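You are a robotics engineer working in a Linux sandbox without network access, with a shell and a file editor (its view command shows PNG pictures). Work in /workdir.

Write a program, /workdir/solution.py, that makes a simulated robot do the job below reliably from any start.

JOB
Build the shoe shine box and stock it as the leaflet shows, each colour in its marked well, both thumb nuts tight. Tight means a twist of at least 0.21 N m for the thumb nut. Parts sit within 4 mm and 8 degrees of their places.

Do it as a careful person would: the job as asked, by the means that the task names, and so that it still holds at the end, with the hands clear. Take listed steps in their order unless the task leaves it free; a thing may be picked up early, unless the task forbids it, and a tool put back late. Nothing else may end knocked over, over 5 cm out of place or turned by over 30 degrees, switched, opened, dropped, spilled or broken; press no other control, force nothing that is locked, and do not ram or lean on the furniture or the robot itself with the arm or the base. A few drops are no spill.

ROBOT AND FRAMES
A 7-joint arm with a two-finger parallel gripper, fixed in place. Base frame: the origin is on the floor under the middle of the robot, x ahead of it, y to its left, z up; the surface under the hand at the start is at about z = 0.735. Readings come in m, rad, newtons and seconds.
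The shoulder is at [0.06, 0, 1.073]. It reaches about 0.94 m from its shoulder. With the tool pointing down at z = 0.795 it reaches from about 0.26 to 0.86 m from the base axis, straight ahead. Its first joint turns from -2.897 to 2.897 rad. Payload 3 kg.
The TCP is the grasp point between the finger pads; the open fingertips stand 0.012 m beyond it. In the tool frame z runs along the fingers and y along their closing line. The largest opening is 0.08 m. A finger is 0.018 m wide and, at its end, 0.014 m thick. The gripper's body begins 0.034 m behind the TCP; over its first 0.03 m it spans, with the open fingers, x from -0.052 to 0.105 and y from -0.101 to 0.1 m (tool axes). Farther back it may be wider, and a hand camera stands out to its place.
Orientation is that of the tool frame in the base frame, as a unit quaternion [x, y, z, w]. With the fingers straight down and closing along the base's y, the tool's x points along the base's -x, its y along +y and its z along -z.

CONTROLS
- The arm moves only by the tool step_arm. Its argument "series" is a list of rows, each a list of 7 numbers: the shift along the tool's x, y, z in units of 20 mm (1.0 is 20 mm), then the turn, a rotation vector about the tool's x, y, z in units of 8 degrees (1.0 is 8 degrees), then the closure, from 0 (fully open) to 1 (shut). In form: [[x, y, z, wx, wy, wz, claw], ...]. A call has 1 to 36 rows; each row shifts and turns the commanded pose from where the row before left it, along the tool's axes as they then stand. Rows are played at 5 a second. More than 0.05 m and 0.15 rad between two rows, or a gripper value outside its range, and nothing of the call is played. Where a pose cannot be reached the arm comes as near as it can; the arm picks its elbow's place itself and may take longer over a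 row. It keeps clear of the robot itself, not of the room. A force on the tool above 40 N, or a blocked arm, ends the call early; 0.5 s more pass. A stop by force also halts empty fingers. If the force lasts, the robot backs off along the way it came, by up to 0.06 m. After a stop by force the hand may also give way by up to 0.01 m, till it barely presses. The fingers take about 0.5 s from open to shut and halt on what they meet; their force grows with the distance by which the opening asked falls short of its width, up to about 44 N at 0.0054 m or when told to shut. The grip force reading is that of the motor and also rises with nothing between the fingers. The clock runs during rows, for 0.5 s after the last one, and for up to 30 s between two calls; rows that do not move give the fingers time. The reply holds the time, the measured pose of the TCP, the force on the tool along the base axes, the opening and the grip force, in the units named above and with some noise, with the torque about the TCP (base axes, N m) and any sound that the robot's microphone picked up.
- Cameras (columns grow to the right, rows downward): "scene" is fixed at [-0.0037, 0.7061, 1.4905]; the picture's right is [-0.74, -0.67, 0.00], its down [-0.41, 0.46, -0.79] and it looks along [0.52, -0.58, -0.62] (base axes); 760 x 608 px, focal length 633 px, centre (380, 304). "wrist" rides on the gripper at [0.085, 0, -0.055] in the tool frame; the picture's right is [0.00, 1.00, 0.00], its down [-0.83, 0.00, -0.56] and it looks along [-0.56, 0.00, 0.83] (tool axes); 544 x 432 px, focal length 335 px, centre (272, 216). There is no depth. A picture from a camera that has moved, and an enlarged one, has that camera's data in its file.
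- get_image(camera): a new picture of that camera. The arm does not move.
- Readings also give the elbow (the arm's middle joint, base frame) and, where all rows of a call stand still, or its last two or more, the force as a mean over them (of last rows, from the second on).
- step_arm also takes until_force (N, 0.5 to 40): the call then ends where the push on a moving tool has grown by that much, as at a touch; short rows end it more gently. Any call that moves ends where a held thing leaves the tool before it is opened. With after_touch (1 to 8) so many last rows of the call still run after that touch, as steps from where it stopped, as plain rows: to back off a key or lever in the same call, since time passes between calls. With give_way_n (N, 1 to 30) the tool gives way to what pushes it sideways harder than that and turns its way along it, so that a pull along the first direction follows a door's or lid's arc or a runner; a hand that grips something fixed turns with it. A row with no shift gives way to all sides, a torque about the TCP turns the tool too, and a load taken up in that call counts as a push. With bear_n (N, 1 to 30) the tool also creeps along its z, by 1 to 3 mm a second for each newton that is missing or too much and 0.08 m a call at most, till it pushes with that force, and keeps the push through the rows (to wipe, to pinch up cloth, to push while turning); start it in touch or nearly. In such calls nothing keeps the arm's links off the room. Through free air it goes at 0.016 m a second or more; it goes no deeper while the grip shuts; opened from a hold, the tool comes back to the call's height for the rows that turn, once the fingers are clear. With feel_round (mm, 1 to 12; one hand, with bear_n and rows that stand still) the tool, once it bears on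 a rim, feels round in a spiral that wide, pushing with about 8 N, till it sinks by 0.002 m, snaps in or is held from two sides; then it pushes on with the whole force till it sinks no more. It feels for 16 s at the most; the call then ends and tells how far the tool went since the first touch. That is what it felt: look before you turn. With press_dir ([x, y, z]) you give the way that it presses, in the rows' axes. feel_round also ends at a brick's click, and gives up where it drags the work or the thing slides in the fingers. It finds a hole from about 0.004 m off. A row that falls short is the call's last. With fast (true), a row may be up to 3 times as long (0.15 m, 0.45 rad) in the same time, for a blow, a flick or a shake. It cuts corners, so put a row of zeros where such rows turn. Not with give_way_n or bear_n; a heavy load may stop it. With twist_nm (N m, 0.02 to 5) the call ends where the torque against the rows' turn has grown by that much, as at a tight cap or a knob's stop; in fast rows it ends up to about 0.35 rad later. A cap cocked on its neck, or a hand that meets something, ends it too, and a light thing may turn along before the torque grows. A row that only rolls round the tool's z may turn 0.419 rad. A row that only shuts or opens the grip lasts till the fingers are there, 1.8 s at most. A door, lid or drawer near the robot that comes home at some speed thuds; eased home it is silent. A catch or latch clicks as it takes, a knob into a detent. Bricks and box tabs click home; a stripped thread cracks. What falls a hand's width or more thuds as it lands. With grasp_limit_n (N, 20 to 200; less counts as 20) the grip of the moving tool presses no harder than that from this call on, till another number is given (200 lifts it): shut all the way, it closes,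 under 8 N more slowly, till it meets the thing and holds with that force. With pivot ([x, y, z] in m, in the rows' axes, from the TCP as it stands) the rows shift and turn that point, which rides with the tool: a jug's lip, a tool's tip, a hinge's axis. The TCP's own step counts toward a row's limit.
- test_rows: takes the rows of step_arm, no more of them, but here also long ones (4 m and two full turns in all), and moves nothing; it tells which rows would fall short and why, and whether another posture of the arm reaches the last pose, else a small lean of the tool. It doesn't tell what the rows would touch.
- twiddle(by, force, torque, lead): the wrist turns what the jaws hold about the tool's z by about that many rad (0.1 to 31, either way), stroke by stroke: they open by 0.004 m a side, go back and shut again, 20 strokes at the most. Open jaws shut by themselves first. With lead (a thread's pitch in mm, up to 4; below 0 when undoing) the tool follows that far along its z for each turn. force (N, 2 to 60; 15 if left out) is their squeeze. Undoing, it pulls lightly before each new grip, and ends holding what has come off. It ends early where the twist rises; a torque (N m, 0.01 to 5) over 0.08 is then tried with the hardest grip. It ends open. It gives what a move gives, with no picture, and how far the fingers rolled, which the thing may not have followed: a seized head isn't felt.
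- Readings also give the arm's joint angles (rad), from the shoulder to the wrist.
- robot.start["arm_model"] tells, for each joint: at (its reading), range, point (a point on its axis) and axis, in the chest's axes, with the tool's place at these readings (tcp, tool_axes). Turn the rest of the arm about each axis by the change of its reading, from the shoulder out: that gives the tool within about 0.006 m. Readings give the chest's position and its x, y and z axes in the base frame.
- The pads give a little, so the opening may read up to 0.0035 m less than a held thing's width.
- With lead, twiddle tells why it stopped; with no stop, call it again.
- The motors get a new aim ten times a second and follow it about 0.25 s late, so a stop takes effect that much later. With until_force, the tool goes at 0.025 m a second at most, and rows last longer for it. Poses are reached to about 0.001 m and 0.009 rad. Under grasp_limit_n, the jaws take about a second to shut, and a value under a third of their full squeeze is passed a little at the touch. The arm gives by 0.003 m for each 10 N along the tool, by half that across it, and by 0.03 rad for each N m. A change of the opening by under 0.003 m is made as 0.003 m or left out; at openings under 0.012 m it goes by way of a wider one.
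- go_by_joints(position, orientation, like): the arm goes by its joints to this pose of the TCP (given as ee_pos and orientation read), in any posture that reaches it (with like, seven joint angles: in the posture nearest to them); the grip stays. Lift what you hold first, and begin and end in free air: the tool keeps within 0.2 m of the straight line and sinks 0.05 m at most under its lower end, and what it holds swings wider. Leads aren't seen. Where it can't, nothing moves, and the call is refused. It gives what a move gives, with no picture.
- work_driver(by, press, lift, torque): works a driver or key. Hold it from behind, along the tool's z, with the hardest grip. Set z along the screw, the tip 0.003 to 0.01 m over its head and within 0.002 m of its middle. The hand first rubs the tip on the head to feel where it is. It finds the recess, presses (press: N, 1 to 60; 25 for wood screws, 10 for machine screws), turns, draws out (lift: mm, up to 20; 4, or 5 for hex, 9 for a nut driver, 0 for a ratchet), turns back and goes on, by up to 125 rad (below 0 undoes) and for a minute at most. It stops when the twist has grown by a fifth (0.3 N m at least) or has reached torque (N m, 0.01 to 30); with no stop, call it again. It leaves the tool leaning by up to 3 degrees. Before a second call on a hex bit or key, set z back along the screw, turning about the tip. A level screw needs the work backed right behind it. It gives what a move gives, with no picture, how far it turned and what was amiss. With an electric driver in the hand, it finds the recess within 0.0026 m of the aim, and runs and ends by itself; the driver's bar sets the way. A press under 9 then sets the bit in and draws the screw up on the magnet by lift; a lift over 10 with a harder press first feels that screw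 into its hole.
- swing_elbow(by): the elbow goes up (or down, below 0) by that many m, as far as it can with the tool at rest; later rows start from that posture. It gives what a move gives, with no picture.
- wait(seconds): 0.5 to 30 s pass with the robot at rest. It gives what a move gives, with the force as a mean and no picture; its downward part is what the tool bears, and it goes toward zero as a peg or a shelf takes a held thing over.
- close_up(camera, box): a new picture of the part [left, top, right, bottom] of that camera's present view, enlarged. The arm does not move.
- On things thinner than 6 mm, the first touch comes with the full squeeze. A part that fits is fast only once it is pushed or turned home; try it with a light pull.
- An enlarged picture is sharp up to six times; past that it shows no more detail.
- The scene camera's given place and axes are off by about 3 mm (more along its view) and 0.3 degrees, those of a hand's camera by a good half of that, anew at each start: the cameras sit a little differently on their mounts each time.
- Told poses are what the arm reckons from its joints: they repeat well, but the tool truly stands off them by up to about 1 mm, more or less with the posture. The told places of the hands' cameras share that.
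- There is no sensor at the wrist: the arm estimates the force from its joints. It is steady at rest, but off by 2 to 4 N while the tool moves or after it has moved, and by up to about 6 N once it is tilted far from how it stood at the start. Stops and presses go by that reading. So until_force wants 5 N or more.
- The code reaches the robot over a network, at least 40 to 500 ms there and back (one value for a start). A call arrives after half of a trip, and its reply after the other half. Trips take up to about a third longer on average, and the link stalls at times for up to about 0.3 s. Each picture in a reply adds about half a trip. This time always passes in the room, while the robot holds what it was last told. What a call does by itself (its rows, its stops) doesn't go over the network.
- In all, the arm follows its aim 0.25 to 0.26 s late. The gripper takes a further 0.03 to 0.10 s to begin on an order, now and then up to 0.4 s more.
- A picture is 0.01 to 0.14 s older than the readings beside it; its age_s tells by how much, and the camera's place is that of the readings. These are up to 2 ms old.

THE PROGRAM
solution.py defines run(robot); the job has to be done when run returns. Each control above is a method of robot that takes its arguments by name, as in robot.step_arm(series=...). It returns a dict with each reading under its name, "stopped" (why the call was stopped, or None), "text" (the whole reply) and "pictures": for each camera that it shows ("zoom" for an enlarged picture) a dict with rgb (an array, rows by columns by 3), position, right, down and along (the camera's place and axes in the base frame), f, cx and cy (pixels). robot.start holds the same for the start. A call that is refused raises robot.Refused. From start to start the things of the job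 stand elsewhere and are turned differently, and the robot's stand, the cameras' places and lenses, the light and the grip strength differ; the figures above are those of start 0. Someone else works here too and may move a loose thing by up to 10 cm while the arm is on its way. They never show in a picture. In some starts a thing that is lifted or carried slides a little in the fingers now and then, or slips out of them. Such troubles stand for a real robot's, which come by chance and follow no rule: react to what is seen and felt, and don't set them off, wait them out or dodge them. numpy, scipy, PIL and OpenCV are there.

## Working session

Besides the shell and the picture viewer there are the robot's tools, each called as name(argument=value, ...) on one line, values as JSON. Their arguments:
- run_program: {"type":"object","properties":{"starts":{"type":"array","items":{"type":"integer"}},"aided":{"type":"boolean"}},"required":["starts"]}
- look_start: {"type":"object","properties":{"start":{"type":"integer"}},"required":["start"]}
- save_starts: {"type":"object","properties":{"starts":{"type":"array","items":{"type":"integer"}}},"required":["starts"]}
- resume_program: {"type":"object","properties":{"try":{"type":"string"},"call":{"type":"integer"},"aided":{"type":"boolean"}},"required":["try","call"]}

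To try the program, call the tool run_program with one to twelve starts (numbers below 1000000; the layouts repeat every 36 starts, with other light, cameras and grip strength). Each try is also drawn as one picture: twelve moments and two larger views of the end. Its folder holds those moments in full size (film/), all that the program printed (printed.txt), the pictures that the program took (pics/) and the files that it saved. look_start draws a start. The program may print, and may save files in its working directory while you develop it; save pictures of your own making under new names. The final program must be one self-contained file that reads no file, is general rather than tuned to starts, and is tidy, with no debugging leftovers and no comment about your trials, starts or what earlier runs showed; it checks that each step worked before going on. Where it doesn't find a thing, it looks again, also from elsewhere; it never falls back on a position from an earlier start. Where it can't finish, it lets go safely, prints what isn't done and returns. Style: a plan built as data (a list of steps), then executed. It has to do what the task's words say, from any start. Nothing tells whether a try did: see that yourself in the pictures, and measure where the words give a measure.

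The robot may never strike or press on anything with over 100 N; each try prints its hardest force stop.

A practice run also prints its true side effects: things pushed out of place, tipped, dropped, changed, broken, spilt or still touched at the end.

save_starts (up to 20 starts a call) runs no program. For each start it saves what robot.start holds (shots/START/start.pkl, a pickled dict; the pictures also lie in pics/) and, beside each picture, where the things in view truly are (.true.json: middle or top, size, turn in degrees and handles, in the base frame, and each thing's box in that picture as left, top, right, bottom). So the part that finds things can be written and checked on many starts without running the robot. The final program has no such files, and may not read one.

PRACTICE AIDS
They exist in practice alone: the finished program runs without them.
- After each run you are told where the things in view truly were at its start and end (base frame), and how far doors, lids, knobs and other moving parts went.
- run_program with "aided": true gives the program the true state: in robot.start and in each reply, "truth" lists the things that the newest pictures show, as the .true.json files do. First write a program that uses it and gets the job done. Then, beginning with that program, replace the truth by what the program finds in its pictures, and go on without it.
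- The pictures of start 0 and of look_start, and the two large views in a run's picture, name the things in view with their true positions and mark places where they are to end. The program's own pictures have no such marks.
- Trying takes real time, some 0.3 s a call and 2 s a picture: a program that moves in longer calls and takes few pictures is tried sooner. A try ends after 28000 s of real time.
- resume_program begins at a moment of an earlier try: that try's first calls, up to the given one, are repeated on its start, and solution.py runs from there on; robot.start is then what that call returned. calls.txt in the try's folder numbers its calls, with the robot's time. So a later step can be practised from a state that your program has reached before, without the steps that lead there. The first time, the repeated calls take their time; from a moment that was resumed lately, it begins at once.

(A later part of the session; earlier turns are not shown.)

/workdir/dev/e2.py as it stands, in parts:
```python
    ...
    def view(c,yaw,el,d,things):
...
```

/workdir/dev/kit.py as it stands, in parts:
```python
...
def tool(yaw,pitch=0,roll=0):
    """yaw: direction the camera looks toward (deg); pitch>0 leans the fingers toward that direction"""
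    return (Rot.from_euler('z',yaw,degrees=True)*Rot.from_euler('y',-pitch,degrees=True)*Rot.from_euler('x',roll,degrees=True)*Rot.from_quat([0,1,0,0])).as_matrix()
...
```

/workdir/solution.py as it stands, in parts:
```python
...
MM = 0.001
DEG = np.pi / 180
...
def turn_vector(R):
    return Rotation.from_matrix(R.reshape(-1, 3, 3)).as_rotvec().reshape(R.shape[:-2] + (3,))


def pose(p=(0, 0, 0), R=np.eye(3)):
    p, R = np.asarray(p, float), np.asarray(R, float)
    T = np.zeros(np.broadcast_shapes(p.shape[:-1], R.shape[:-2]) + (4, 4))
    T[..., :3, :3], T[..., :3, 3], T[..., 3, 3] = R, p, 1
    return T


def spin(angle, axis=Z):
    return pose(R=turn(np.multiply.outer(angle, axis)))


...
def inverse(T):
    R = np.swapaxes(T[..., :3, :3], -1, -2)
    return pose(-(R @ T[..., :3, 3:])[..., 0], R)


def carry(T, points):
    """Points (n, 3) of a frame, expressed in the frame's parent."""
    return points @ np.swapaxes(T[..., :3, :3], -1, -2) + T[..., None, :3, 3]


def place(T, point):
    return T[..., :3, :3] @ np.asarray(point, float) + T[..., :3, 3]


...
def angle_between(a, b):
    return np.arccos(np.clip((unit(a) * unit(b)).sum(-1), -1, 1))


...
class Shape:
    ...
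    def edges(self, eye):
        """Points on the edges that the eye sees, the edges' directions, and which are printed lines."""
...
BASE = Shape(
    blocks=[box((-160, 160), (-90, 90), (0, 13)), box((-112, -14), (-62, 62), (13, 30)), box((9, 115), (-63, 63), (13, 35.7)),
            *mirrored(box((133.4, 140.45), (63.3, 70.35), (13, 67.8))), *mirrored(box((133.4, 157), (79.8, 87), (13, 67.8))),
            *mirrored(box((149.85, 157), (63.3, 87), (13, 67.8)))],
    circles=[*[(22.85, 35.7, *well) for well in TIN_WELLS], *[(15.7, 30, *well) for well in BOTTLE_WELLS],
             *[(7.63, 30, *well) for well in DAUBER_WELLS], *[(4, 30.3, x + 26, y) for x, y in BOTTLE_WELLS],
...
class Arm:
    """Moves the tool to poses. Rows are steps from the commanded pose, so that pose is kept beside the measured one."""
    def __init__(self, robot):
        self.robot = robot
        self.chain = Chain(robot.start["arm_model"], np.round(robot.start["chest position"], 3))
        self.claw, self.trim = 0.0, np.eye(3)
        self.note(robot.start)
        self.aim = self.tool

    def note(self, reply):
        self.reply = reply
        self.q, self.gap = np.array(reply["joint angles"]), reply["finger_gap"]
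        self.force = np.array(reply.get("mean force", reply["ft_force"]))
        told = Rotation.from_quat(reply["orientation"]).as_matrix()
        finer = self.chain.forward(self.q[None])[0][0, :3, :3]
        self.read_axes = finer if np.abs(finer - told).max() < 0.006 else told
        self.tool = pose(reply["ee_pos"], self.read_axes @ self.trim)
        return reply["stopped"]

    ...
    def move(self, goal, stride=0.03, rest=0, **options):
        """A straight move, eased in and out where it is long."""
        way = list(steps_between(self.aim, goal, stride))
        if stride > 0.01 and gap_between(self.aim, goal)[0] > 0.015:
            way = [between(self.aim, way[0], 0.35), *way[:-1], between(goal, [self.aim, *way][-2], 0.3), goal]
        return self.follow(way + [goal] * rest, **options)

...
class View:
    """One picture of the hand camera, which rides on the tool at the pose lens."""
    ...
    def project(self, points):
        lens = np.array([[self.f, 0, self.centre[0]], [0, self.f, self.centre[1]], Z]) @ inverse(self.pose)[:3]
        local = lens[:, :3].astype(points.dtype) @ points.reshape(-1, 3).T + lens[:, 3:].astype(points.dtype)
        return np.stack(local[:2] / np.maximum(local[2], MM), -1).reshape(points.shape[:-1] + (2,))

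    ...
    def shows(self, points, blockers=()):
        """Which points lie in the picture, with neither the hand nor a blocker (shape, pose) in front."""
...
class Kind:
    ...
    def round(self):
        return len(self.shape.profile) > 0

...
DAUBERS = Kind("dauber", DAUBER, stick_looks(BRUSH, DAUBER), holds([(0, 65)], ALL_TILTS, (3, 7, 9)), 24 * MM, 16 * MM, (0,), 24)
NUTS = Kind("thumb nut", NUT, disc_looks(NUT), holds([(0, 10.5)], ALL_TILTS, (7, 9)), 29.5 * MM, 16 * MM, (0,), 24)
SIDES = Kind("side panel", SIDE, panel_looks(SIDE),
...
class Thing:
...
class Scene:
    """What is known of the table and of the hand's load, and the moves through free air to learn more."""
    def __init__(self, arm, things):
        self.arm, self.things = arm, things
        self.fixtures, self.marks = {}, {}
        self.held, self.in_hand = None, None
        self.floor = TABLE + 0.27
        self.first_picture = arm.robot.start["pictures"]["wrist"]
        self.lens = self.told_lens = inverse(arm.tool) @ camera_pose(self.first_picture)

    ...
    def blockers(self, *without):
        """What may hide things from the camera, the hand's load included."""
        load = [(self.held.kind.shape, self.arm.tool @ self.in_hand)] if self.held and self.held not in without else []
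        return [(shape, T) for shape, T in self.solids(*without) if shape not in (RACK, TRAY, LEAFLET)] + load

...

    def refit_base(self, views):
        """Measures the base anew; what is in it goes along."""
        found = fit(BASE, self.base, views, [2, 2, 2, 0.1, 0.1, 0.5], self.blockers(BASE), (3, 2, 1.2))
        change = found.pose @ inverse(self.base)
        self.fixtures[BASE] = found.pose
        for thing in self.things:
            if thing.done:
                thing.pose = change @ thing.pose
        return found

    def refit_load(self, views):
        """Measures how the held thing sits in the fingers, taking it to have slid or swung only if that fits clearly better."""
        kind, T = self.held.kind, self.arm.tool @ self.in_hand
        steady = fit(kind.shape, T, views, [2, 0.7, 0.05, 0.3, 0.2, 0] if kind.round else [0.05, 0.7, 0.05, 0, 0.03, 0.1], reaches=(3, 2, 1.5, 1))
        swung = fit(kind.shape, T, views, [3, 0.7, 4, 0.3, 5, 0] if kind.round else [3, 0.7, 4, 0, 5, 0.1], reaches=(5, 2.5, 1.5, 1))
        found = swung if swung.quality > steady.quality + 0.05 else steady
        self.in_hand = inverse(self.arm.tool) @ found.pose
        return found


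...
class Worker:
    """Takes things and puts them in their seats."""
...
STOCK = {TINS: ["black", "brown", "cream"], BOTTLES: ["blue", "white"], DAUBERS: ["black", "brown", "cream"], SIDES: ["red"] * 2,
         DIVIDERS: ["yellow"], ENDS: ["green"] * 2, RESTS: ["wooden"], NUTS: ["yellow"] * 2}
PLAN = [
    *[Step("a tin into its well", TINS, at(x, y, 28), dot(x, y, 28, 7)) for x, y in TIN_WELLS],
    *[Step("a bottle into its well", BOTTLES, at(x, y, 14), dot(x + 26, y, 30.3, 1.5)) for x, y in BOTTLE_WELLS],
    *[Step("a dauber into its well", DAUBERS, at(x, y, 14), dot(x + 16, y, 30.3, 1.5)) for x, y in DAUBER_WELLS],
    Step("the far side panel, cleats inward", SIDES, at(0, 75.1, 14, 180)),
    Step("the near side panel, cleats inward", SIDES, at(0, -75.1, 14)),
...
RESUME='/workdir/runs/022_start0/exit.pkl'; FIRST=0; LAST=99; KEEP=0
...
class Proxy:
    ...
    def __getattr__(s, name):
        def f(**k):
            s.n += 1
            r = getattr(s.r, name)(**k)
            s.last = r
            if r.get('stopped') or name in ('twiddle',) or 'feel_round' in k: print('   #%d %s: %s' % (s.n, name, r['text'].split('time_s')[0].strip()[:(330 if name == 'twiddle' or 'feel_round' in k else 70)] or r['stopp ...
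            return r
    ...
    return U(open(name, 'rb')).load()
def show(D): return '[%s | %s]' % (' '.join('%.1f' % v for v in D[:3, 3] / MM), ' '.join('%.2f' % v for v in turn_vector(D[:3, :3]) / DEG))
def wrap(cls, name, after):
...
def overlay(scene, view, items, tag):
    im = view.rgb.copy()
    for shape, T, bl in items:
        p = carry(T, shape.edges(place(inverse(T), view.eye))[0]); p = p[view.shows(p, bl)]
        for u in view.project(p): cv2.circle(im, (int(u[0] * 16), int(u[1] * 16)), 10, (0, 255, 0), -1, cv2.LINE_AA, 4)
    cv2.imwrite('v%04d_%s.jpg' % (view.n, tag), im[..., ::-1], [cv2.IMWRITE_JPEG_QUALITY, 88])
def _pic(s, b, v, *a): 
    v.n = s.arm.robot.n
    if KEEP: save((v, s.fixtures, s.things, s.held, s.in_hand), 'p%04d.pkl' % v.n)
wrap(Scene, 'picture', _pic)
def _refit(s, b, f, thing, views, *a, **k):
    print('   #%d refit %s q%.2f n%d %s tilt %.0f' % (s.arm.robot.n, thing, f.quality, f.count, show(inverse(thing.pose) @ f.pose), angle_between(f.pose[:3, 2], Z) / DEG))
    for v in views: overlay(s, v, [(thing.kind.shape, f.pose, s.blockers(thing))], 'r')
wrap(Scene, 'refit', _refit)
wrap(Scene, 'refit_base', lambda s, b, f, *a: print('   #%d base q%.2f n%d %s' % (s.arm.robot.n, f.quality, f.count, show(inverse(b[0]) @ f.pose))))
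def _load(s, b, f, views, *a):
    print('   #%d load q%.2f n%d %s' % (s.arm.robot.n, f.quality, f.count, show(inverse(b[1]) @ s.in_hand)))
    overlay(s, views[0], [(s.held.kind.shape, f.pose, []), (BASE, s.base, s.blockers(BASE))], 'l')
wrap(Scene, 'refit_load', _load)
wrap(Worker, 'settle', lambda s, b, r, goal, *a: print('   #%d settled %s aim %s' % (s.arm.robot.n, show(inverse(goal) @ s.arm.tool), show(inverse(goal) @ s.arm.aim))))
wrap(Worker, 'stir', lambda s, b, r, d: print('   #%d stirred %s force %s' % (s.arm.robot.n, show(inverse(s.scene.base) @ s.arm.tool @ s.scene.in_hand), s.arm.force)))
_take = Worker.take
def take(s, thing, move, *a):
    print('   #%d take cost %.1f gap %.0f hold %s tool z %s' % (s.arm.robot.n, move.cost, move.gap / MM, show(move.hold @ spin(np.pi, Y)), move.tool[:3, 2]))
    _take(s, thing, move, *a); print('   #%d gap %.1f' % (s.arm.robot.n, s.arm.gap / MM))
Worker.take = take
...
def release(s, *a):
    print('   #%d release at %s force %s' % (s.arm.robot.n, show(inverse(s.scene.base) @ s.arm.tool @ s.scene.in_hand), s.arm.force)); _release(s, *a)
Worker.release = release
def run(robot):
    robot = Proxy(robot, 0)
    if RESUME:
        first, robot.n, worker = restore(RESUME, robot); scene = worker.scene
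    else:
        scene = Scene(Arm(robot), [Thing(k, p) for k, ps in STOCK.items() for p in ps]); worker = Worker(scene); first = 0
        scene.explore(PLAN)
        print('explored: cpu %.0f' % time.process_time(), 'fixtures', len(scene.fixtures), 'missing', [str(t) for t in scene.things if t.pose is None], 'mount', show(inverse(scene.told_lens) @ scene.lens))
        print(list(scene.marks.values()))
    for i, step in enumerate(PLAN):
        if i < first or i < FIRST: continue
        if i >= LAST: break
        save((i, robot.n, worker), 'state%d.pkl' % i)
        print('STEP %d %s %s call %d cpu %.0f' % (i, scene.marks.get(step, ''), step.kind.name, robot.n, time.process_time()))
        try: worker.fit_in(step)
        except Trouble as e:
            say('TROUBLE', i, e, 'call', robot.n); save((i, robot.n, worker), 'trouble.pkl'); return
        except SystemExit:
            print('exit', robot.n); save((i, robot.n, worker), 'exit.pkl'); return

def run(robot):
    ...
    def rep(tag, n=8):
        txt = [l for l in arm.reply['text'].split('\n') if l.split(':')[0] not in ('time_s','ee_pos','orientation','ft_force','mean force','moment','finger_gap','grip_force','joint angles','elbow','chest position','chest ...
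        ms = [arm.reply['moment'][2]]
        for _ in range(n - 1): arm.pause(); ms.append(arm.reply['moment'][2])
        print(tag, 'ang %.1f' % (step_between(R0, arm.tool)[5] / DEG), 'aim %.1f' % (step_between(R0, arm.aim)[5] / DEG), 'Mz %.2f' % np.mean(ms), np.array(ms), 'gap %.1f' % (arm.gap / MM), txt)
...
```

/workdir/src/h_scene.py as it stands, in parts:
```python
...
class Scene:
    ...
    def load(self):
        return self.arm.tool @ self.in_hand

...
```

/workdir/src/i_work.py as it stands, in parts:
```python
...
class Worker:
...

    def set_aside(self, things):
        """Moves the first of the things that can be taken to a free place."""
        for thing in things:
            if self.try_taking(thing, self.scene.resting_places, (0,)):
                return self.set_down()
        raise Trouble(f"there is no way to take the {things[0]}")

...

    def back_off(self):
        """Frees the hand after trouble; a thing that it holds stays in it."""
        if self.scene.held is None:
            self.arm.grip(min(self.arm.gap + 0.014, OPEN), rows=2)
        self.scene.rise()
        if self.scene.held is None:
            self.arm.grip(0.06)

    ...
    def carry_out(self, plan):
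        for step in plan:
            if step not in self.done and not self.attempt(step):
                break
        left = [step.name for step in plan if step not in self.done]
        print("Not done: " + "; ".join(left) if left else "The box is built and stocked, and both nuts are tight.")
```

```bash
cd /workdir && cat > dev/harness.py <<'EOF'

import pickle, io, time, traceback, builtins
np.set_printoptions(precision=2, suppress=True, linewidth=170)
_log = None
def log(*a, **k):
    global _log
    if _log is None: _log = open('log.txt', 'w', buffering=1)
    builtins.print(*a, **k, file=_log)
def print(*a):
    log('!! #%d' % Proxy.me.n, *[str(x)[:260] for x in a])
def say(*a):
    log(*a); builtins.print(*a)
class Proxy:
    def __init__(s, robot, n): s.r, s.n, s.Refused, s.start, s.known, s.inhand, s.scene = robot, n, robot.Refused, robot.start, [], None, None; Proxy.me = s
    def watch(s, r):
        sc = s.scene
        if 'ee_pos' in r: s.T = pose(r['ee_pos'], Rotation.from_quat(r['orientation']).as_matrix())
        truth = r.get('truth') or []
        if not truth or not hasattr(s, 'T'): return
        for name in {t['name'] for t in truth}:
            new = [t for t in truth if t['name'] == name]; old = [t for t in s.known if t['name'] == name]
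            while len(old) < (2 if name in ('thumb nut', 'red side panel', 'green end panel') else 1):
                old.append(dict(name=name, centre=None)); s.known.append(old[-1])
            C = np.array([[0.06 if o['centre'] is None else np.linalg.norm(np.subtract(t['centre'], o['centre'])) for o in old] for t in new])
            for i, j in zip(*linear_sum_assignment(np.sqrt(C))):
                t, o = new[i], old[j]
                mine = sc and sc.held and sc.held.kind.name.split()[-1] in name and np.linalg.norm(place(s.T @ sc.in_hand, sc.held.kind.shape.middle) - t['centre']) < 0.04
                if mine:
                    c = place(inverse(s.T), t['centre']) / MM
                    if s.inhand is None or np.linalg.norm(c - s.inhand) > 1.8:
                        log('   T #%d held %s in tool %s, believed %s tilt %s' % (s.n, name, c.round(1), (place(sc.in_hand, sc.held.kind.shape.middle) / MM).round(1), t['tilt'])); s.inhand = c
                elif o['centre'] is not None and (C[i, j] > 0.004 or abs(t['tilt'] - o['tilt']) > 6):
                    log('   T #%d %s moved %s -> %s tilt %s -> %s yaw %s -> %s (tcp %s)' % (s.n, name, o['centre'], t['centre'], o['tilt'], t['tilt'], o['yaw'], t['yaw'], s.T[:3, 3].round(2)))
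                elif o['centre'] is not None: continue
                o.update(t)
        if not (sc and sc.held): s.inhand = None
    def __getattr__(s, name):
        def f(**k):
            s.n += 1
            r = getattr(s.r, name)(**k)
            s.last = r
            extra = [l[:110] for l in r['text'].split('\n') if l.split(':')[0] not in ('time_s','ee_pos','orientation','ft_force','mean force','moment','finger_gap','grip_force','joint angles','elbow','chest position','chest axes', "joints allow a turn about the tool's z of", 'strokes')]
            if extra and 'ft_force' in r: log('   #%d %s: %s' % (s.n, name, ' / '.join(extra)), r['ft_force'], r['moment'])
            s.watch(r)
            return r
        return f
for _i, _s in enumerate(PLAN): globals()['STEP%d' % _i] = _s
del _s
def _globals(): return {id(v): k for k, v in globals().items() if isinstance(v, (type, Shape, Kind, Step)) and (not isinstance(v, type) or v.__module__ == __name__)}
def save(obj, name):
    G = _globals()
    class P(pickle.Pickler):
        def persistent_id(s, o): return 'robot' if isinstance(o, Proxy) else G.get(id(o))
    with open(name, 'wb') as f: P(f).dump(obj)
def restore(name, robot):
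    class U(pickle.Unpickler):
        def persistent_load(s, k): return robot if k == 'robot' else globals()[k]
    return U(open(name, 'rb')).load()
def show(D): return '[%s | %s]' % (' '.join('%.1f' % v for v in D[:3, 3] / MM), ' '.join('%.2f' % v for v in turn_vector(D[:3, :3]) / DEG))
def wrap(cls, name, after, first=None):
    old = getattr(cls, name)
    def new(self, *a, **k):
        before = (self.fixtures.get(BASE), self.in_hand) if cls is Scene else None
        if first: first(self, *a, **k)
        r = old(self, *a, **k)
        if after: after(self, before, r, *a, **k)
        return r
    setattr(cls, name, new)
def N(): return Proxy.me.n
def overlay(scene, view, items, tag):
    im = view.rgb.copy()
    for shape, T, bl in items:
        p = carry(T, shape.edges(place(inverse(T), view.eye))[0]); p = p[view.shows(p, bl)]
        for u in view.project(p): cv2.circle(im, (int(u[0] * 16), int(u[1] * 16)), 10, (0, 255, 0), -1, cv2.LINE_AA, 4)
    cv2.imwrite('v%04d_%s.jpg' % (view.n, tag), im[..., ::-1], [cv2.IMWRITE_JPEG_QUALITY, 85])
def _pic(s, b, v, *a):
    v.n = N()
    meta = View.__new__(View); meta.__dict__.update(v.__dict__); meta.rgb = None
    save((meta, s.fixtures, s.things, s.held, s.in_hand, Proxy.me.last.get('truth')), 'p%04d.pkl' % v.n)
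wrap(Scene, 'picture', _pic)
def _refit(s, b, f, thing, views, *a, **k):
    log('   #%d refit %s q%.2f n%d %s tilt %.0f' % (N(), thing, f.quality, f.count, show(inverse(thing.pose) @ f.pose), angle_between(f.pose[:3, 2], Z) / DEG))
    for v in views[-2:]: overlay(s, v, [(thing.kind.shape, f.pose, s.blockers(thing))], 'r')
wrap(Scene, 'refit', _refit)
wrap(Scene, 'refit_base', lambda s, b, f, *a: log('   #%d base q%.2f n%d %s' % (N(), f.quality, f.count, show(inverse(b[0]) @ f.pose))))
def _load(s, b, f, views, *a):
    log('   #%d load q%.2f n%d %s' % (N(), f.quality, f.count, show(inverse(b[1]) @ s.in_hand)))
    overlay(s, views[0], [(s.held.kind.shape, f.pose, []), (BASE, s.base, s.blockers(BASE))], 'l')
wrap(Scene, 'refit_load', _load)
def listing(s): return '; '.join('%s %s' % (t, None if t.pose is None else '%s t%.0f' % ((place(inverse(s.base), t.centre) / MM).round().astype(int), angle_between(t.pose[:3, 2], Z) / DEG)) for t in s.things if not t.step)
wrap(Scene, 'explore', lambda s, *a: log('explored: cpu %.0f' % time.process_time(), 'fixtures', len(s.fixtures), 'mount', show(inverse(s.told_lens) @ s.lens), list(s.marks.values()), '\n   ', listing(s)))
wrap(Scene, 'search', lambda s, b, r, t: log('   #%d found %s at %s tilt %.0f' % (N(), t, t.centre, angle_between(t.pose[:3, 2], Z) / DEG)), lambda s, t: log('   #%d search %s near %s' % (N(), t, t.near)))
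wrap(Worker, 'settle', lambda s, b, r, goal, *a: log('   #%d settled %s' % (N(), show(inverse(goal) @ s.arm.tool))))
wrap(Worker, 'stir', lambda s, b, r, d: log('   #%d stirred %s force %s' % (N(), show(inverse(s.scene.base) @ s.scene.load), s.arm.force)))
wrap(Worker, 'take', lambda s, *a: log('   #%d gap %.1f' % (N(), s.arm.gap / MM)),
     lambda s, t, move, *a: log('   #%d take %s cost %.1f gap %.0f hold %s tool z %s' % (N(), t, move.cost, move.gap / MM, show(move.hold @ spin(np.pi, Y)), move.tool[:3, 2])))
wrap(Worker, 'release', None, lambda s: log('   #%d release at %s force %s' % (N(), show(inverse(s.scene.base) @ s.scene.load), s.arm.force)))
wrap(Worker, 'set_aside', None, lambda s, things: log('!! #%d set aside one of %s' % (N(), [str(t) for t in things])))
wrap(Worker, 'back_off', None, lambda s: save(s, 's%04d.pkl' % N()))
def _attempt(s, step):
    if PLAN.index(step) >= LAST: raise SystemExit
    if Proxy.me.start.get('truth') is not None and PLAN.index(step): s.arm.robot.get_image(camera='scene')
    save(s, 's%04d.pkl' % N())
    log('STEP %d %s %s call %d cpu %.0f' % (PLAN.index(step), s.scene.marks.get(step, ''), step.name, N(), time.process_time()))
wrap(Worker, 'attempt', None, _attempt)
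def run(robot):
    robot = Proxy(robot, 0)
    if RESUME:
        worker = restore(RESUME, robot); robot.n = int(RESUME[-8:-4])
    else:
        worker = Worker(Scene(Arm(robot), [Thing(k, p) for k, ps in STOCK.items() for p in ps])); worker.done = set(PLAN[1:FIRST])
    robot.scene = worker.scene
    try: worker.carry_out(PLAN)
    except SystemExit: pass
    except Exception: log(traceback.format_exc()); builtins.print('CRASH')
    save(worker, 's%04d.pkl' % N())
    say('done', len(worker.done), 'of', len(PLAN))
EOF
cat > dev/build.sh <<'EOF'
# usage: [RESUME=state] [FIRST=n] [LAST=n] [EXTRA=file] sh dev/build.sh
cd /workdir
( cat src/[a-y]_*.py; echo "RESUME='$RESUME'; FIRST=${FIRST:-0}; LAST=${LAST:-99}"; cat dev/harness.py; [ -n "$EXTRA" ] && cat $EXTRA ) > solution.py
python -m py_compile solution.py
EOF
sh dev/build.sh; python -c "import solution"; python -m pyflakes solution.py 2>&1 | head; ls runs/021_start0/pics | head -5
```

```text
python3.13: No module named pyflakes
000_scene.json
000_scene.png
000_wrist.json
000_wrist.png
004_wrist.json
```

run_program(starts=[0,3,4,5,6,8,9,12,14,16,17,18], aided=true)

```text
start 0: the program ran to its end; ended at 1653 s after 684 calls; force stops 0; side effects: none; picture: runs/025_start0/film.png
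truly, at the start (base frame, m): shine box base middle [0.553, 0.07, 0.818], turned -81.0 degrees; green end panel middle [0.473, 0.499, 0.805], turned 0.0 degrees; red side panel middle [0.553, 0.342, 0.769], turned 0.0 degrees; green end panel middle [0.631, 0.5, 0.805], turned 0.0 degrees; red side panel middle [0.553, 0.297, 0.769], turned 0.0 degrees; yellow divider middle [0.552, 0.382, 0.769], turned 0.0 degrees; foot rest middle [0.552, 0.442, 0.762], turned 0.0 degrees; black polish tin middle [0.481, -0.368, 0.753], turned 7.0 degrees; black dauber middle [0.359, -0.284, 0.787], turned 125.0 degrees; brown polish tin middle [0.438, -0.172, 0.753], turned -136.0 degrees; brown dauber middle [0.622, -0.374, 0.787], turned -113.0 degrees; cream polish tin middle [0.588, -0.143, 0.753], turned -94.0 degrees; cream dauber middle [0.683, -0.379, 0.779], turned 68.0 degrees; blue bottle middle [0.616, -0.269, 0.789], turned -69.0 degrees; white bottle middle [0.372, -0.155, 0.789], turned -127.0 degrees; thumb nut middle [0.681, -0.296, 0.744], turned 151.0 degrees
truly, at the end (base frame, m): shine box base middle [0.549, 0.065, 0.818], turned -84.0 degrees; green end panel middle [0.533, 0.208, 0.811], turned 6.0 degrees; red side panel middle [0.477, 0.056, 0.775], turned -84.0 degrees; green end panel middle [0.564, -0.08, 0.811], turned -174.0 degrees; yellow divider middle [0.55, 0.064, 0.775], turned 7.0 degrees; foot rest middle [0.549, 0.065, 0.883], turned -84.0 degrees; black polish tin middle [0.518, 0.023, 0.773], turned 43.0 degrees; black dauber middle [0.504, 0.097, 0.793], turned -152.0 degrees; brown polish tin middle [0.587, 0.032, 0.773], turned -145.0 degrees; brown dauber middle [0.545, 0.102, 0.793], turned 14.0 degrees; cream polish tin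 middle [0.559, -0.022, 0.773], turned -129.0 degrees; cream dauber middle [0.587, 0.106, 0.793], turned 73.0 degrees; blue bottle middle [0.505, 0.148, 0.795], turned -123.0 degrees; thumb nut middle [0.562, -0.057, 0.894], turned 118.0 degrees; thumb nut middle [0.536, 0.186, 0.894], turned 113.0 degrees; shine box leaflet middle [0.794, 0.042, 0.868], turned -89.0 degrees
done 19 of 19

start 3: the program ran to its end; ended at 523 s after 338 calls; force stops 0; side effects: none; picture: runs/025_start3/film.png
truly, at the start (base frame, m): shine box base middle [0.509, 0.385, 0.818], turned -42.0 degrees; green end panel middle [0.153, 0.633, 0.805], turned 43.0 degrees; red side panel middle [0.318, 0.57, 0.769], turned 43.0 degrees; green end panel middle [0.27, 0.74, 0.805], turned 43.0 degrees; red side panel middle [0.349, 0.537, 0.769], turned 43.0 degrees; yellow divider middle [0.291, 0.6, 0.769], turned 43.0 degrees; foot rest middle [0.251, 0.644, 0.762], turned 43.0 degrees; black polish tin middle [0.798, 0.052, 0.753], turned 132.0 degrees; black dauber middle [0.732, 0.286, 0.787], turned 88.0 degrees; brown polish tin middle [0.592, 0.063, 0.753], turned 73.0 degrees; brown dauber middle [0.863, 0.087, 0.779], turned 66.0 degrees; cream polish tin middle [0.682, 0.079, 0.753], turned -166.0 degrees; cream dauber middle [0.87, 0.144, 0.787], turned -164.0 degrees; blue bottle middle [0.568, 0.153, 0.789], turned 102.0 degrees; white bottle middle [0.825, 0.194, 0.789], turned -55.0 degrees; thumb nut middle [0.665, 0.232, 0.751], turned -143.0 degrees
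truly, at the end (base frame, m): shine box base middle [0.509, 0.385, 0.818], turned -42.0 degrees; green end panel middle [0.153, 0.633, 0.805], turned 43.0 degrees; red side panel middle [0.318, 0.57, 0.769], turned 43.0 degrees; green end panel middle [0.27, 0.74, 0.805], turned 43.0 degrees; red side panel middle [0.349, 0.537, 0.769], turned 43.0 degrees; yellow divider middle [0.291, 0.6, 0.769], turned 43.0 degrees; foot rest middle [0.251, 0.644, 0.762], turned 43.0 degrees; black polish tin middle [0.514, 0.333, 0.773], turned 105.0 degrees; black dauber middle [0.453, 0.378, 0.793], turned 137.0 degrees; brown polish tin middle [0.561, 0.386, 0.773], turned 166.0 degrees; brown dauber middle [0.481, 0.409, 0.793], turned 160.0 degrees; cream polish tin middle [0.575, 0.326, 0.773], turned -72.0 degrees; cream dauber middle [0.508, 0.442, 0.793], turned 65.0 degrees; blue bottle middle [0.421, 0.417, 0.795], turned 45.0 degrees; white bottle middle [0.465, 0.468, 0.795], turned -157.0 degrees; thumb nut middle [0.665, 0.232, 0.751], turned -143.0 degrees
CRASH
done 9 of 19

start 4: the program ran to its end; ended at 761 s after 391 calls; force stops 0; side effects: none; picture: runs/025_start4/film.png
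truly, at the start (base frame, m): shine box base middle [0.501, 0.527, 0.818], turned -49.0 degrees; green end panel middle [0.116, 0.736, 0.805], turned 47.0 degrees; red side panel middle [0.285, 0.686, 0.769], turned 47.0 degrees; green end panel middle [0.223, 0.851, 0.805], turned 47.0 degrees; red side panel middle [0.318, 0.655, 0.769], turned 47.0 degrees; yellow divider middle [0.256, 0.713, 0.769], turned 47.0 degrees; foot rest middle [0.212, 0.754, 0.762], turned 47.0 degrees; black polish tin middle [0.628, 0.296, 0.753], turned 94.0 degrees; black dauber middle [0.647, 0.233, 0.787], turned -102.0 degrees; brown polish tin middle [0.539, 0.171, 0.753], turned 97.0 degrees; brown dauber middle [0.71, 0.455, 0.779], turned -168.0 degrees; cream polish tin middle [0.61, 0.131, 0.753], turned -50.0 degrees; cream dauber middle [0.794, 0.286, 0.787], turned -21.0 degrees; blue bottle middle [0.772, 0.35, 0.789], turned -38.0 degrees; white bottle middle [0.533, 0.289, 0.75], turned -140.0 degrees; thumb nut middle [0.897, 0.263, 0.743], turned -6.0 degrees
truly, at the end (base frame, m): shine box base middle [0.501, 0.527, 0.818], turned -49.0 degrees; green end panel middle [0.116, 0.736, 0.805], turned 47.0 degrees; red side panel middle [0.285, 0.686, 0.769], turned 47.0 degrees; green end panel middle [0.223, 0.851, 0.805], turned 47.0 degrees; red side panel middle [0.318, 0.655, 0.769], turned 47.0 degrees; yellow divider middle [0.256, 0.713, 0.769], turned 47.0 degrees; foot rest middle [0.212, 0.754, 0.762], turned 47.0 degrees; black polish tin middle [0.499, 0.475, 0.773], turned 152.0 degrees; black dauber middle [0.647, 0.233, 0.787], turned -102.0 degrees; brown polish tin middle [0.553, 0.522, 0.773], turned 139.0 degrees; brown dauber middle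 [0.71, 0.455, 0.779], turned -168.0 degrees; cream polish tin middle [0.559, 0.461, 0.773], turned 6.0 degrees; cream dauber middle [0.794, 0.286, 0.787], turned -21.0 degrees; blue bottle middle [0.772, 0.35, 0.789], turned -38.0 degrees; white bottle middle [0.533, 0.289, 0.75], turned -140.0 degrees; thumb nut middle [0.897, 0.263, 0.743], turned -6.0 degrees
done 4 of 19

start 5: the program ran to its end; ended at 629 s after 371 calls; force stops 0; side effects: none; picture: runs/025_start5/film.png
truly, at the start (base frame, m): shine box base middle [0.391, 0.341, 0.818], turned -53.0 degrees; green end panel middle [0.03, 0.579, 0.805], turned 45.0 degrees; red side panel middle [0.198, 0.523, 0.769], turned 45.0 degrees; green end panel middle [0.142, 0.691, 0.805], turned 45.0 degrees; red side panel middle [0.23, 0.491, 0.769], turned 45.0 degrees; yellow divider middle [0.17, 0.552, 0.769], turned 45.0 degrees; foot rest middle [0.127, 0.594, 0.762], turned 45.0 degrees; black polish tin middle [0.696, 0.007, 0.753], turned 1.0 degrees; black dauber middle [0.636, -0.072, 0.779], turned 81.0 degrees; brown polish tin middle [0.601, 0.045, 0.753], turned 45.0 degrees; brown dauber middle [0.759, 0.199, 0.779], turned 31.0 degrees; cream polish tin middle [0.583, -0.035, 0.753], turned 124.0 degrees; cream dauber middle [0.751, 0.045, 0.779], turned -169.0 degrees; blue bottle middle [0.578, 0.105, 0.789], turned 112.0 degrees; white bottle middle [0.745, 0.112, 0.789], turned -78.0 degrees; thumb nut middle [0.596, 0.228, 0.751], turned -105.0 degrees
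truly, at the end (base frame, m): shine box base middle [0.391, 0.341, 0.818], turned -53.0 degrees; red side panel middle [0.198, 0.523, 0.769], turned 45.0 degrees; green end panel middle [0.142, 0.691, 0.805], turned 45.0 degrees; red side panel middle [0.449, 0.384, 0.775], turned 127.0 degrees; yellow divider middle [0.17, 0.552, 0.769], turned 45.0 degrees; foot rest middle [0.127, 0.594, 0.762], turned 45.0 degrees; black polish tin middle [0.385, 0.289, 0.773], turned -52.0 degrees; black dauber middle [0.335, 0.346, 0.793], turned 148.0 degrees; brown polish tin middle [0.443, 0.332, 0.773], turned 126.0 degrees; brown dauber middle [0.369, 0.372, 0.793], turned 143.0 degrees; cream polish tin middle [0.444, 0.27, 0.773], turned 101.0 degrees; cream dauber middle [0.403, 0.397, 0.793], turned -163.0 degrees; blue bottle middle [0.311, 0.392, 0.795], turned 134.0 degrees; white bottle middle [0.366, 0.432, 0.795], turned -86.0 degrees; thumb nut middle [0.596, 0.228, 0.751], turned -105.0 degrees; thumb nut middle [0.666, 0.247, 0.751], turned 36.0 degrees
CRASH
done 10 of 19

start 6: the program ran to its end; ended at 3090 s after 2019 calls; force stops 0; side effects: none; picture: runs/025_start6/film.png
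truly, at the start (base frame, m): shine box base middle [0.422, 0.37, 0.818], turned -43.0 degrees; green end panel middle [0.047, 0.6, 0.805], turned 47.0 degrees; red side panel middle [0.216, 0.549, 0.769], turned 47.0 degrees; green end panel middle [0.155, 0.715, 0.805], turned 47.0 degrees; red side panel middle [0.249, 0.518, 0.769], turned 47.0 degrees; yellow divider middle [0.187, 0.577, 0.769], turned 47.0 degrees; foot rest middle [0.143, 0.618, 0.762], turned 47.0 degrees; black polish tin middle [0.607, 0.038, 0.753], turned 56.0 degrees; black dauber middle [0.683, -0.03, 0.779], turned 173.0 degrees; brown polish tin middle [0.484, 0.14, 0.753], turned -145.0 degrees; brown dauber middle [0.656, 0.314, 0.787], turned 8.0 degrees; cream polish tin middle [0.536, 0.188, 0.753], turned -109.0 degrees; cream dauber middle [0.8, 0.234, 0.779], turned -5.0 degrees; blue bottle middle [0.727, 0.26, 0.789], turned 133.0 degrees; white bottle middle [0.877, 0.217, 0.75], turned 137.0 degrees; thumb nut middle [0.677, 0.119, 0.751], turned -51.0 degrees
truly, at the end (base frame, m): shine box base middle [0.422, 0.37, 0.818], turned -43.0 degrees; green end panel middle [0.047, 0.6, 0.805], turned 47.0 degrees; red side panel middle [0.52, 0.13, 0.769], turned 151.0 degrees; green end panel middle [0.155, 0.715, 0.805], turned 47.0 degrees; red side panel middle [0.648, 0.004, 0.769], turned 135.0 degrees; yellow divider middle [0.772, 0.17, 0.769], turned -32.0 degrees; foot rest middle [0.143, 0.618, 0.762], turned 47.0 degrees; black polish tin middle [0.426, 0.318, 0.773], turned 89.0 degrees; black dauber middle [0.615, 0.142, 0.787], turned 142.0 degrees; brown polish tin middle [0.474, 0.37, 0.773], turned -144.0 degrees; brown dauber middle [0.588,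 0.028, 0.787], turned 86.0 degrees; cream polish tin middle [0.486, 0.309, 0.773], turned -2.0 degrees; cream dauber middle [0.574, 0.184, 0.787], turned 14.0 degrees; blue bottle middle [0.679, 0.078, 0.789], turned 125.0 degrees; white bottle middle [0.877, 0.217, 0.75], turned 137.0 degrees; thumb nut middle [0.664, 0.275, 0.751], turned -123.0 degrees
solution.py:937: RuntimeWarning: invalid value encountered in arcsin
  lean = np.arcsin(tools[:, 2, 0])
done 4 of 19

start 8: the program ran to its end; ended at 889 s after 575 calls; force stops 0; side effects: none; picture: runs/025_start8/film.png
truly, at the start (base frame, m): shine box base middle [0.365, 0.465, 0.818], turned -45.0 degrees; green end panel middle [0.031, 0.714, 0.805], turned 44.0 degrees; red side panel middle [0.198, 0.656, 0.769], turned 44.0 degrees; green end panel middle [0.144, 0.824, 0.805], turned 44.0 degrees; red side panel middle [0.229, 0.623, 0.769], turned 44.0 degrees; yellow divider middle [0.17, 0.684, 0.769], turned 44.0 degrees; foot rest middle [0.128, 0.727, 0.762], turned 44.0 degrees; black polish tin middle [0.627, 0.06, 0.751], turned 158.0 degrees; black dauber middle [0.81, 0.261, 0.787], turned 100.0 degrees; brown polish tin middle [0.513, 0.153, 0.753], turned 174.0 degrees; brown dauber middle [0.752, 0.212, 0.787], turned -15.0 degrees; cream polish tin middle [0.565, 0.23, 0.753], turned 136.0 degrees; cream dauber middle [0.525, 0.34, 0.779], turned -101.0 degrees; blue bottle middle [0.481, 0.263, 0.789], turned -172.0 degrees; white bottle middle [0.742, 0.342, 0.789], turned 79.0 degrees; thumb nut middle [0.583, 0.401, 0.744], turned -45.0 degrees
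truly, at the end (base frame, m): shine box base middle [0.365, 0.465, 0.818], turned -45.0 degrees; green end panel middle [0.467, 0.362, 0.811], turned 45.0 degrees; red side panel middle [0.313, 0.414, 0.775], turned -45.0 degrees; green end panel middle [0.262, 0.567, 0.811], turned -135.0 degrees; red side panel middle [0.416, 0.515, 0.775], turned 135.0 degrees; yellow divider middle [0.364, 0.464, 0.775], turned 45.0 degrees; foot rest middle [0.128, 0.727, 0.762], turned 44.0 degrees; black polish tin middle [0.366, 0.411, 0.773], turned -144.0 degrees; black dauber middle [0.307, 0.462, 0.793], turned 175.0 degrees; brown polish tin middle [0.417, 0.464, 0.773], turned -169.0 degrees; brown dauber middle [0.338, 0.492, 0.793], turned 105.0 degrees; cream polish tin middle [0.427, 0.403, 0.773], turned -90.0 degrees; cream dauber middle [0.368, 0.521, 0.793], turned -102.0 degrees; blue bottle middle [0.28, 0.503, 0.795], turned -157.0 degrees; white bottle middle [0.328, 0.551, 0.795], turned 63.0 degrees; thumb nut middle [0.583, 0.401, 0.744], turned -45.0 degrees
CRASH
done 14 of 19

start 9: the program ran to its end; ended at 496 s after 332 calls; force stops 0; side effects: none; picture: runs/025_start9/film.png
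truly, at the start (base frame, m): shine box base middle [0.448, 0.391, 0.818], turned -54.0 degrees; green end panel middle [0.112, 0.674, 0.805], turned 41.0 degrees; red side panel middle [0.275, 0.606, 0.769], turned 41.0 degrees; green end panel middle [0.232, 0.778, 0.805], turned 41.0 degrees; red side panel middle [0.304, 0.572, 0.769], turned 41.0 degrees; yellow divider middle [0.249, 0.637, 0.769], turned 41.0 degrees; foot rest middle [0.21, 0.682, 0.762], turned 41.0 degrees; black polish tin middle [0.66, -0.012, 0.753], turned -81.0 degrees; black dauber middle [0.874, 0.232, 0.779], turned -168.0 degrees; brown polish tin middle [0.552, 0.148, 0.753], turned -45.0 degrees; brown dauber middle [0.782, 0.201, 0.787], turned 50.0 degrees; cream polish tin middle [0.591, 0.233, 0.753], turned -131.0 degrees; cream dauber middle [0.579, 0.039, 0.779], turned 140.0 degrees; blue bottle middle [0.712, 0.327, 0.789], turned -48.0 degrees; white bottle middle [0.853, 0.17, 0.789], turned 37.0 degrees; thumb nut middle [0.602, 0.105, 0.751], turned 127.0 degrees
truly, at the end (base frame, m): shine box base middle [0.448, 0.391, 0.818], turned -54.0 degrees; green end panel middle [0.112, 0.674, 0.805], turned 41.0 degrees; red side panel middle [0.275, 0.606, 0.769], turned 41.0 degrees; green end panel middle [0.232, 0.778, 0.805], turned 41.0 degrees; red side panel middle [0.304, 0.572, 0.769], turned 41.0 degrees; yellow divider middle [0.249, 0.637, 0.769], turned 41.0 degrees; foot rest middle [0.21, 0.682, 0.762], turned 41.0 degrees; black polish tin middle [0.441, 0.339, 0.773], turned -60.0 degrees; black dauber middle [0.392, 0.396, 0.793], turned -117.0 degrees; brown polish tin middle [0.5, 0.382, 0.773], turned 21.0 degrees; brown dauber middle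 [0.426, 0.422, 0.793], turned 161.0 degrees; cream polish tin middle [0.5, 0.321, 0.773], turned 10.0 degrees; cream dauber middle [0.46, 0.447, 0.793], turned 146.0 degrees; blue bottle middle [0.368, 0.442, 0.795], turned -42.0 degrees; white bottle middle [0.424, 0.482, 0.795], turned 148.0 degrees; thumb nut middle [0.602, 0.105, 0.751], turned 127.0 degrees
CRASH
done 9 of 19

start 12: the program ran to its end; ended at 1860 s after 921 calls; force stops 0; side effects: none; picture: runs/025_start12/film.png
truly, at the start (base frame, m): shine box base middle [0.405, 0.427, 0.818], turned -46.0 degrees; green end panel middle [0.044, 0.682, 0.805], turned 43.0 degrees; red side panel middle [0.21, 0.621, 0.769], turned 43.0 degrees; green end panel middle [0.159, 0.791, 0.805], turned 43.0 degrees; red side panel middle [0.241, 0.589, 0.769], turned 43.0 degrees; yellow divider middle [0.183, 0.65, 0.769], turned 43.0 degrees; foot rest middle [0.142, 0.694, 0.762], turned 43.0 degrees; black polish tin middle [0.649, 0.051, 0.753], turned 104.0 degrees; black dauber middle [0.52, 0.029, 0.779], turned 175.0 degrees; brown polish tin middle [0.461, 0.157, 0.753], turned -2.0 degrees; brown dauber middle [0.64, 0.126, 0.787], turned 10.0 degrees; cream polish tin middle [0.804, 0.205, 0.753], turned 61.0 degrees; cream dauber middle [0.757, 0.147, 0.787], turned -113.0 degrees; blue bottle middle [0.539, 0.331, 0.764], turned 55.0 degrees; white bottle middle [0.634, 0.343, 0.789], turned 76.0 degrees; thumb nut middle [0.686, 0.26, 0.751], turned -36.0 degrees
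truly, at the end (base frame, m): shine box base middle [0.405, 0.427, 0.818], turned -46.0 degrees; green end panel middle [0.044, 0.682, 0.805], turned 43.0 degrees; red side panel middle [0.629, 0.06, 0.769], turned 6.0 degrees; green end panel middle [0.159, 0.791, 0.805], turned 43.0 degrees; red side panel middle [0.665, 0.094, 0.769], turned -171.0 degrees; yellow divider middle [0.183, 0.65, 0.769], turned 43.0 degrees; foot rest middle [0.142, 0.694, 0.762], turned 43.0 degrees; black polish tin middle [0.406, 0.374, 0.773], turned 178.0 degrees; black dauber middle [0.487, 0.13, 0.787], turned -168.0 degrees; brown polish tin middle [0.457, 0.424, 0.773], turned 15.0 degrees; brown dauber middle [0.735, 0.207, 0.787], turned 11.0 degrees; cream polish tin middle [0.466, 0.363, 0.773], turned 120.0 degrees; cream dauber middle [0.604, 0.12, 0.787], turned -116.0 degrees; blue bottle middle [0.539, 0.331, 0.764], turned 55.0 degrees; white bottle middle [0.368, 0.514, 0.795], turned 60.0 degrees; thumb nut middle [0.671, 0.271, 0.751], turned -104.0 degrees
solution.py:937: RuntimeWarning: invalid value encountered in arcsin
  lean = np.arcsin(tools[:, 2, 0])
done 5 of 19

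start 14: the program ran to its end; ended at 1668 s after 1090 calls; force stops 0; side effects: none; picture: runs/025_start14/film.png
truly, at the start (base frame, m): shine box base middle [0.485, 0.307, 0.818], turned -46.0 degrees; green end panel middle [0.128, 0.555, 0.805], turned 41.0 degrees; red side panel middle [0.292, 0.489, 0.769], turned 41.0 degrees; green end panel middle [0.247, 0.66, 0.805], turned 41.0 degrees; red side panel middle [0.322, 0.455, 0.769], turned 41.0 degrees; yellow divider middle [0.266, 0.519, 0.769], turned 41.0 degrees; foot rest middle [0.226, 0.564, 0.762], turned 41.0 degrees; black polish tin middle [0.763, -0.078, 0.752], turned 113.0 degrees; black dauber middle [0.782, 0.037, 0.787], turned -73.0 degrees; brown polish tin middle [0.761, 0.197, 0.753], turned -69.0 degrees; brown dauber middle [0.899, 0.086, 0.787], turned -19.0 degrees; cream polish tin middle [0.643, -0.014, 0.753], turned -45.0 degrees; cream dauber middle [0.687, -0.142, 0.779], turned -8.0 degrees; blue bottle middle [0.62, 0.201, 0.762], turned -16.0 degrees; white bottle middle [0.783, 0.127, 0.789], turned 179.0 degrees; thumb nut middle [0.581, 0.098, 0.751], turned -2.0 degrees
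truly, at the end (base frame, m): shine box base middle [0.485, 0.307, 0.818], turned -46.0 degrees; green end panel middle [0.128, 0.555, 0.805], turned 41.0 degrees; red side panel middle [0.81, 0.203, 0.75], turned -36.0 degrees; green end panel middle [0.247, 0.66, 0.805], turned 41.0 degrees; red side panel middle [0.791, 0.136, 0.75], turned -42.0 degrees; foot rest middle [0.226, 0.564, 0.762], turned 41.0 degrees; black polish tin middle [0.484, 0.254, 0.773], turned 176.0 degrees; black dauber middle [0.771, -0.014, 0.787], turned -74.0 degrees; brown polish tin middle [0.537, 0.303, 0.773], turned 20.0 degrees; cream polish tin middle [0.545, 0.243, 0.773], turned 43.0 degrees; cream dauber middle [0.608, 0.078, 0.787], turned 15.0 degrees; blue bottle middle [0.62, 0.201, 0.761], turned -16.0 degrees; white bottle middle [0.449, 0.394, 0.795], turned 178.0 degrees; thumb nut middle [0.701, -0.085, 0.751], turned -152.0 degrees; polish board middle [0.725, 0.067, 0.747], turned -45.0 degrees; shine box leaflet middle [0.692, 0.522, 0.868], turned -49.0 degrees
solution.py:937: RuntimeWarning: invalid value encountered in arcsin
  lean = np.arcsin(tools[:, 2, 0])
done 5 of 19

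start 16: the program ran to its end; ended at 694 s after 428 calls; force stops 0; side effects: none; picture: runs/025_start16/film.png
truly, at the start (base frame, m): shine box base middle [0.413, 0.423, 0.818], turned -56.0 degrees; green end panel middle [0.07, 0.699, 0.805], turned 46.0 degrees; red side panel middle [0.239, 0.645, 0.769], turned 46.0 degrees; green end panel middle [0.181, 0.812, 0.805], turned 46.0 degrees; red side panel middle [0.271, 0.614, 0.769], turned 46.0 degrees; yellow divider middle [0.21, 0.673, 0.769], turned 46.0 degrees; foot rest middle [0.167, 0.715, 0.762], turned 46.0 degrees; black polish tin middle [0.813, 0.177, 0.751], turned 118.0 degrees; black dauber middle [0.66, 0.174, 0.787], turned -5.0 degrees; brown polish tin middle [0.523, 0.209, 0.753], turned -34.0 degrees; brown dauber middle [0.608, 0.013, 0.779], turned -48.0 degrees; cream polish tin middle [0.688, 0.412, 0.752], turned 158.0 degrees; cream dauber middle [0.602, 0.147, 0.787], turned 117.0 degrees; blue bottle middle [0.732, 0.307, 0.789], turned -140.0 degrees; white bottle middle [0.776, 0.227, 0.789], turned -155.0 degrees; thumb nut middle [0.666, 0.318, 0.751], turned -61.0 degrees
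truly, at the end (base frame, m): shine box base middle [0.413, 0.423, 0.818], turned -56.0 degrees; green end panel middle [0.07, 0.699, 0.805], turned 46.0 degrees; red side panel middle [0.239, 0.645, 0.769], turned 46.0 degrees; green end panel middle [0.181, 0.812, 0.805], turned 46.0 degrees; red side panel middle [0.271, 0.614, 0.769], turned 46.0 degrees; yellow divider middle [0.21, 0.673, 0.769], turned 46.0 degrees; foot rest middle [0.167, 0.715, 0.762], turned 46.0 degrees; black polish tin middle [0.404, 0.372, 0.773], turned 170.0 degrees; black dauber middle [0.357, 0.43, 0.793], turned 59.0 degrees; brown polish tin middle [0.463, 0.411, 0.773], turned 19.0 degrees; brown dauber middle [0.391, 0.455, 0.793], turned 76.0 degrees; cream polish tin middle [0.461, 0.349, 0.773], turned 106.0 degrees; cream dauber middle [0.426, 0.478, 0.793], turned 106.0 degrees; blue bottle middle [0.335, 0.477, 0.795], turned -135.0 degrees; white bottle middle [0.391, 0.514, 0.795], turned -167.0 degrees; thumb nut middle [0.666, 0.318, 0.751], turned -61.0 degrees
CRASH
done 9 of 19

start 17: the program ran to its end; ended at 2710 s after 834 calls; force stops 0; side effects: none; picture: runs/025_start17/film.png
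truly, at the start (base frame, m): shine box base middle [0.47, 0.252, 0.818], turned -50.0 degrees; green end panel middle [0.089, 0.485, 0.805], turned 50.0 degrees; red side panel middle [0.26, 0.443, 0.769], turned 50.0 degrees; green end panel middle [0.191, 0.605, 0.805], turned 50.0 degrees; red side panel middle [0.295, 0.414, 0.769], turned 50.0 degrees; yellow divider middle [0.23, 0.469, 0.769], turned 50.0 degrees; foot rest middle [0.184, 0.507, 0.762], turned 50.0 degrees; black polish tin middle [0.487, -0.01, 0.75], turned 16.0 degrees; black dauber middle [0.681, 0.036, 0.787], turned 39.0 degrees; brown polish tin middle [0.755, -0.096, 0.753], turned 58.0 degrees; brown dauber middle [0.553, 0.026, 0.787], turned -122.0 degrees; cream polish tin middle [0.772, 0.096, 0.753], turned 145.0 degrees; cream dauber middle [0.851, 0.028, 0.787], turned -174.0 degrees; blue bottle middle [0.623, 0.076, 0.789], turned -168.0 degrees; white bottle middle [0.631, -0.047, 0.789], turned -20.0 degrees; thumb nut middle [0.819, -0.025, 0.751], turned 80.0 degrees
truly, at the end (base frame, m): shine box base middle [0.471, 0.266, 0.818], turned -55.0 degrees; green end panel middle [0.553, 0.146, 0.811], turned 35.0 degrees; red side panel middle [0.412, 0.224, 0.775], turned -55.0 degrees; green end panel middle [0.389, 0.385, 0.811], turned 35.0 degrees; red side panel middle [0.53, 0.307, 0.775], turned 125.0 degrees; yellow divider middle [0.472, 0.266, 0.775], turned 35.0 degrees; foot rest middle [0.47, 0.266, 0.883], turned -55.0 degrees; black polish tin middle [0.463, 0.215, 0.773], turned -48.0 degrees; black dauber middle [0.416, 0.273, 0.793], turned 101.0 degrees; brown polish tin middle [0.521, 0.255, 0.773], turned 110.0 degrees; brown dauber middle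 [0.45, 0.296, 0.793], turned 1.0 degrees; cream polish tin middle [0.521, 0.195, 0.773], turned 153.0 degrees; blue bottle middle [0.392, 0.317, 0.795], turned 134.0 degrees; thumb nut middle [0.54, 0.165, 0.894], turned 42.0 degrees; thumb nut middle [0.401, 0.366, 0.894], turned -156.0 degrees; polish board middle [0.702, 0.026, 0.747], turned -43.0 degrees
done 19 of 19

start 18: the program ran to its end; ended at 747 s after 409 calls; force stops 0; side effects: none; picture: runs/025_start18/film.png
truly, at the start (base frame, m): shine box base middle [0.482, 0.482, 0.818], turned -38.0 degrees; green end panel middle [0.111, 0.731, 0.805], turned 51.0 degrees; red side panel middle [0.284, 0.694, 0.769], turned 51.0 degrees; green end panel middle [0.21, 0.854, 0.805], turned 51.0 degrees; red side panel middle [0.319, 0.665, 0.769], turned 51.0 degrees; yellow divider middle [0.253, 0.719, 0.769], turned 51.0 degrees; foot rest middle [0.206, 0.756, 0.762], turned 51.0 degrees; black polish tin middle [0.665, 0.106, 0.753], turned -45.0 degrees; black dauber middle [0.656, 0.035, 0.779], turned 42.0 degrees; brown polish tin middle [0.731, 0.322, 0.753], turned 64.0 degrees; brown dauber middle [0.777, 0.35, 0.787], turned -133.0 degrees; cream polish tin middle [0.641, 0.184, 0.753], turned -151.0 degrees; cream dauber middle [0.77, 0.132, 0.779], turned 66.0 degrees; blue bottle middle [0.836, 0.188, 0.781], turned -64.0 degrees; white bottle middle [0.588, 0.216, 0.789], turned -154.0 degrees; thumb nut middle [0.694, 0.379, 0.751], turned -142.0 degrees
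truly, at the end (base frame, m): shine box base middle [0.482, 0.482, 0.818], turned -38.0 degrees; green end panel middle [0.111, 0.731, 0.805], turned 51.0 degrees; red side panel middle [0.437, 0.426, 0.775], turned -38.0 degrees; green end panel middle [0.21, 0.854, 0.805], turned 51.0 degrees; red side panel middle [0.526, 0.539, 0.775], turned 142.0 degrees; yellow divider middle [0.253, 0.719, 0.769], turned 51.0 degrees; foot rest middle [0.206, 0.756, 0.762], turned 51.0 degrees; black polish tin middle [0.49, 0.431, 0.773], turned -52.0 degrees; black dauber middle [0.426, 0.473, 0.793], turned 124.0 degrees; brown polish tin middle [0.534, 0.488, 0.773], turned -93.0 degrees; brown dauber middle [0.452, 0.506, 0.793], turned -36.0 degrees; cream polish tin middle [0.551, 0.429, 0.773], turned -69.0 degrees; cream dauber middle [0.478, 0.539, 0.793], turned 73.0 degrees; blue bottle middle [0.392, 0.509, 0.795], turned -27.0 degrees; white bottle middle [0.433, 0.563, 0.795], turned -147.0 degrees; thumb nut middle [0.694, 0.379, 0.751], turned -142.0 degrees
CRASH
done 11 of 19
```

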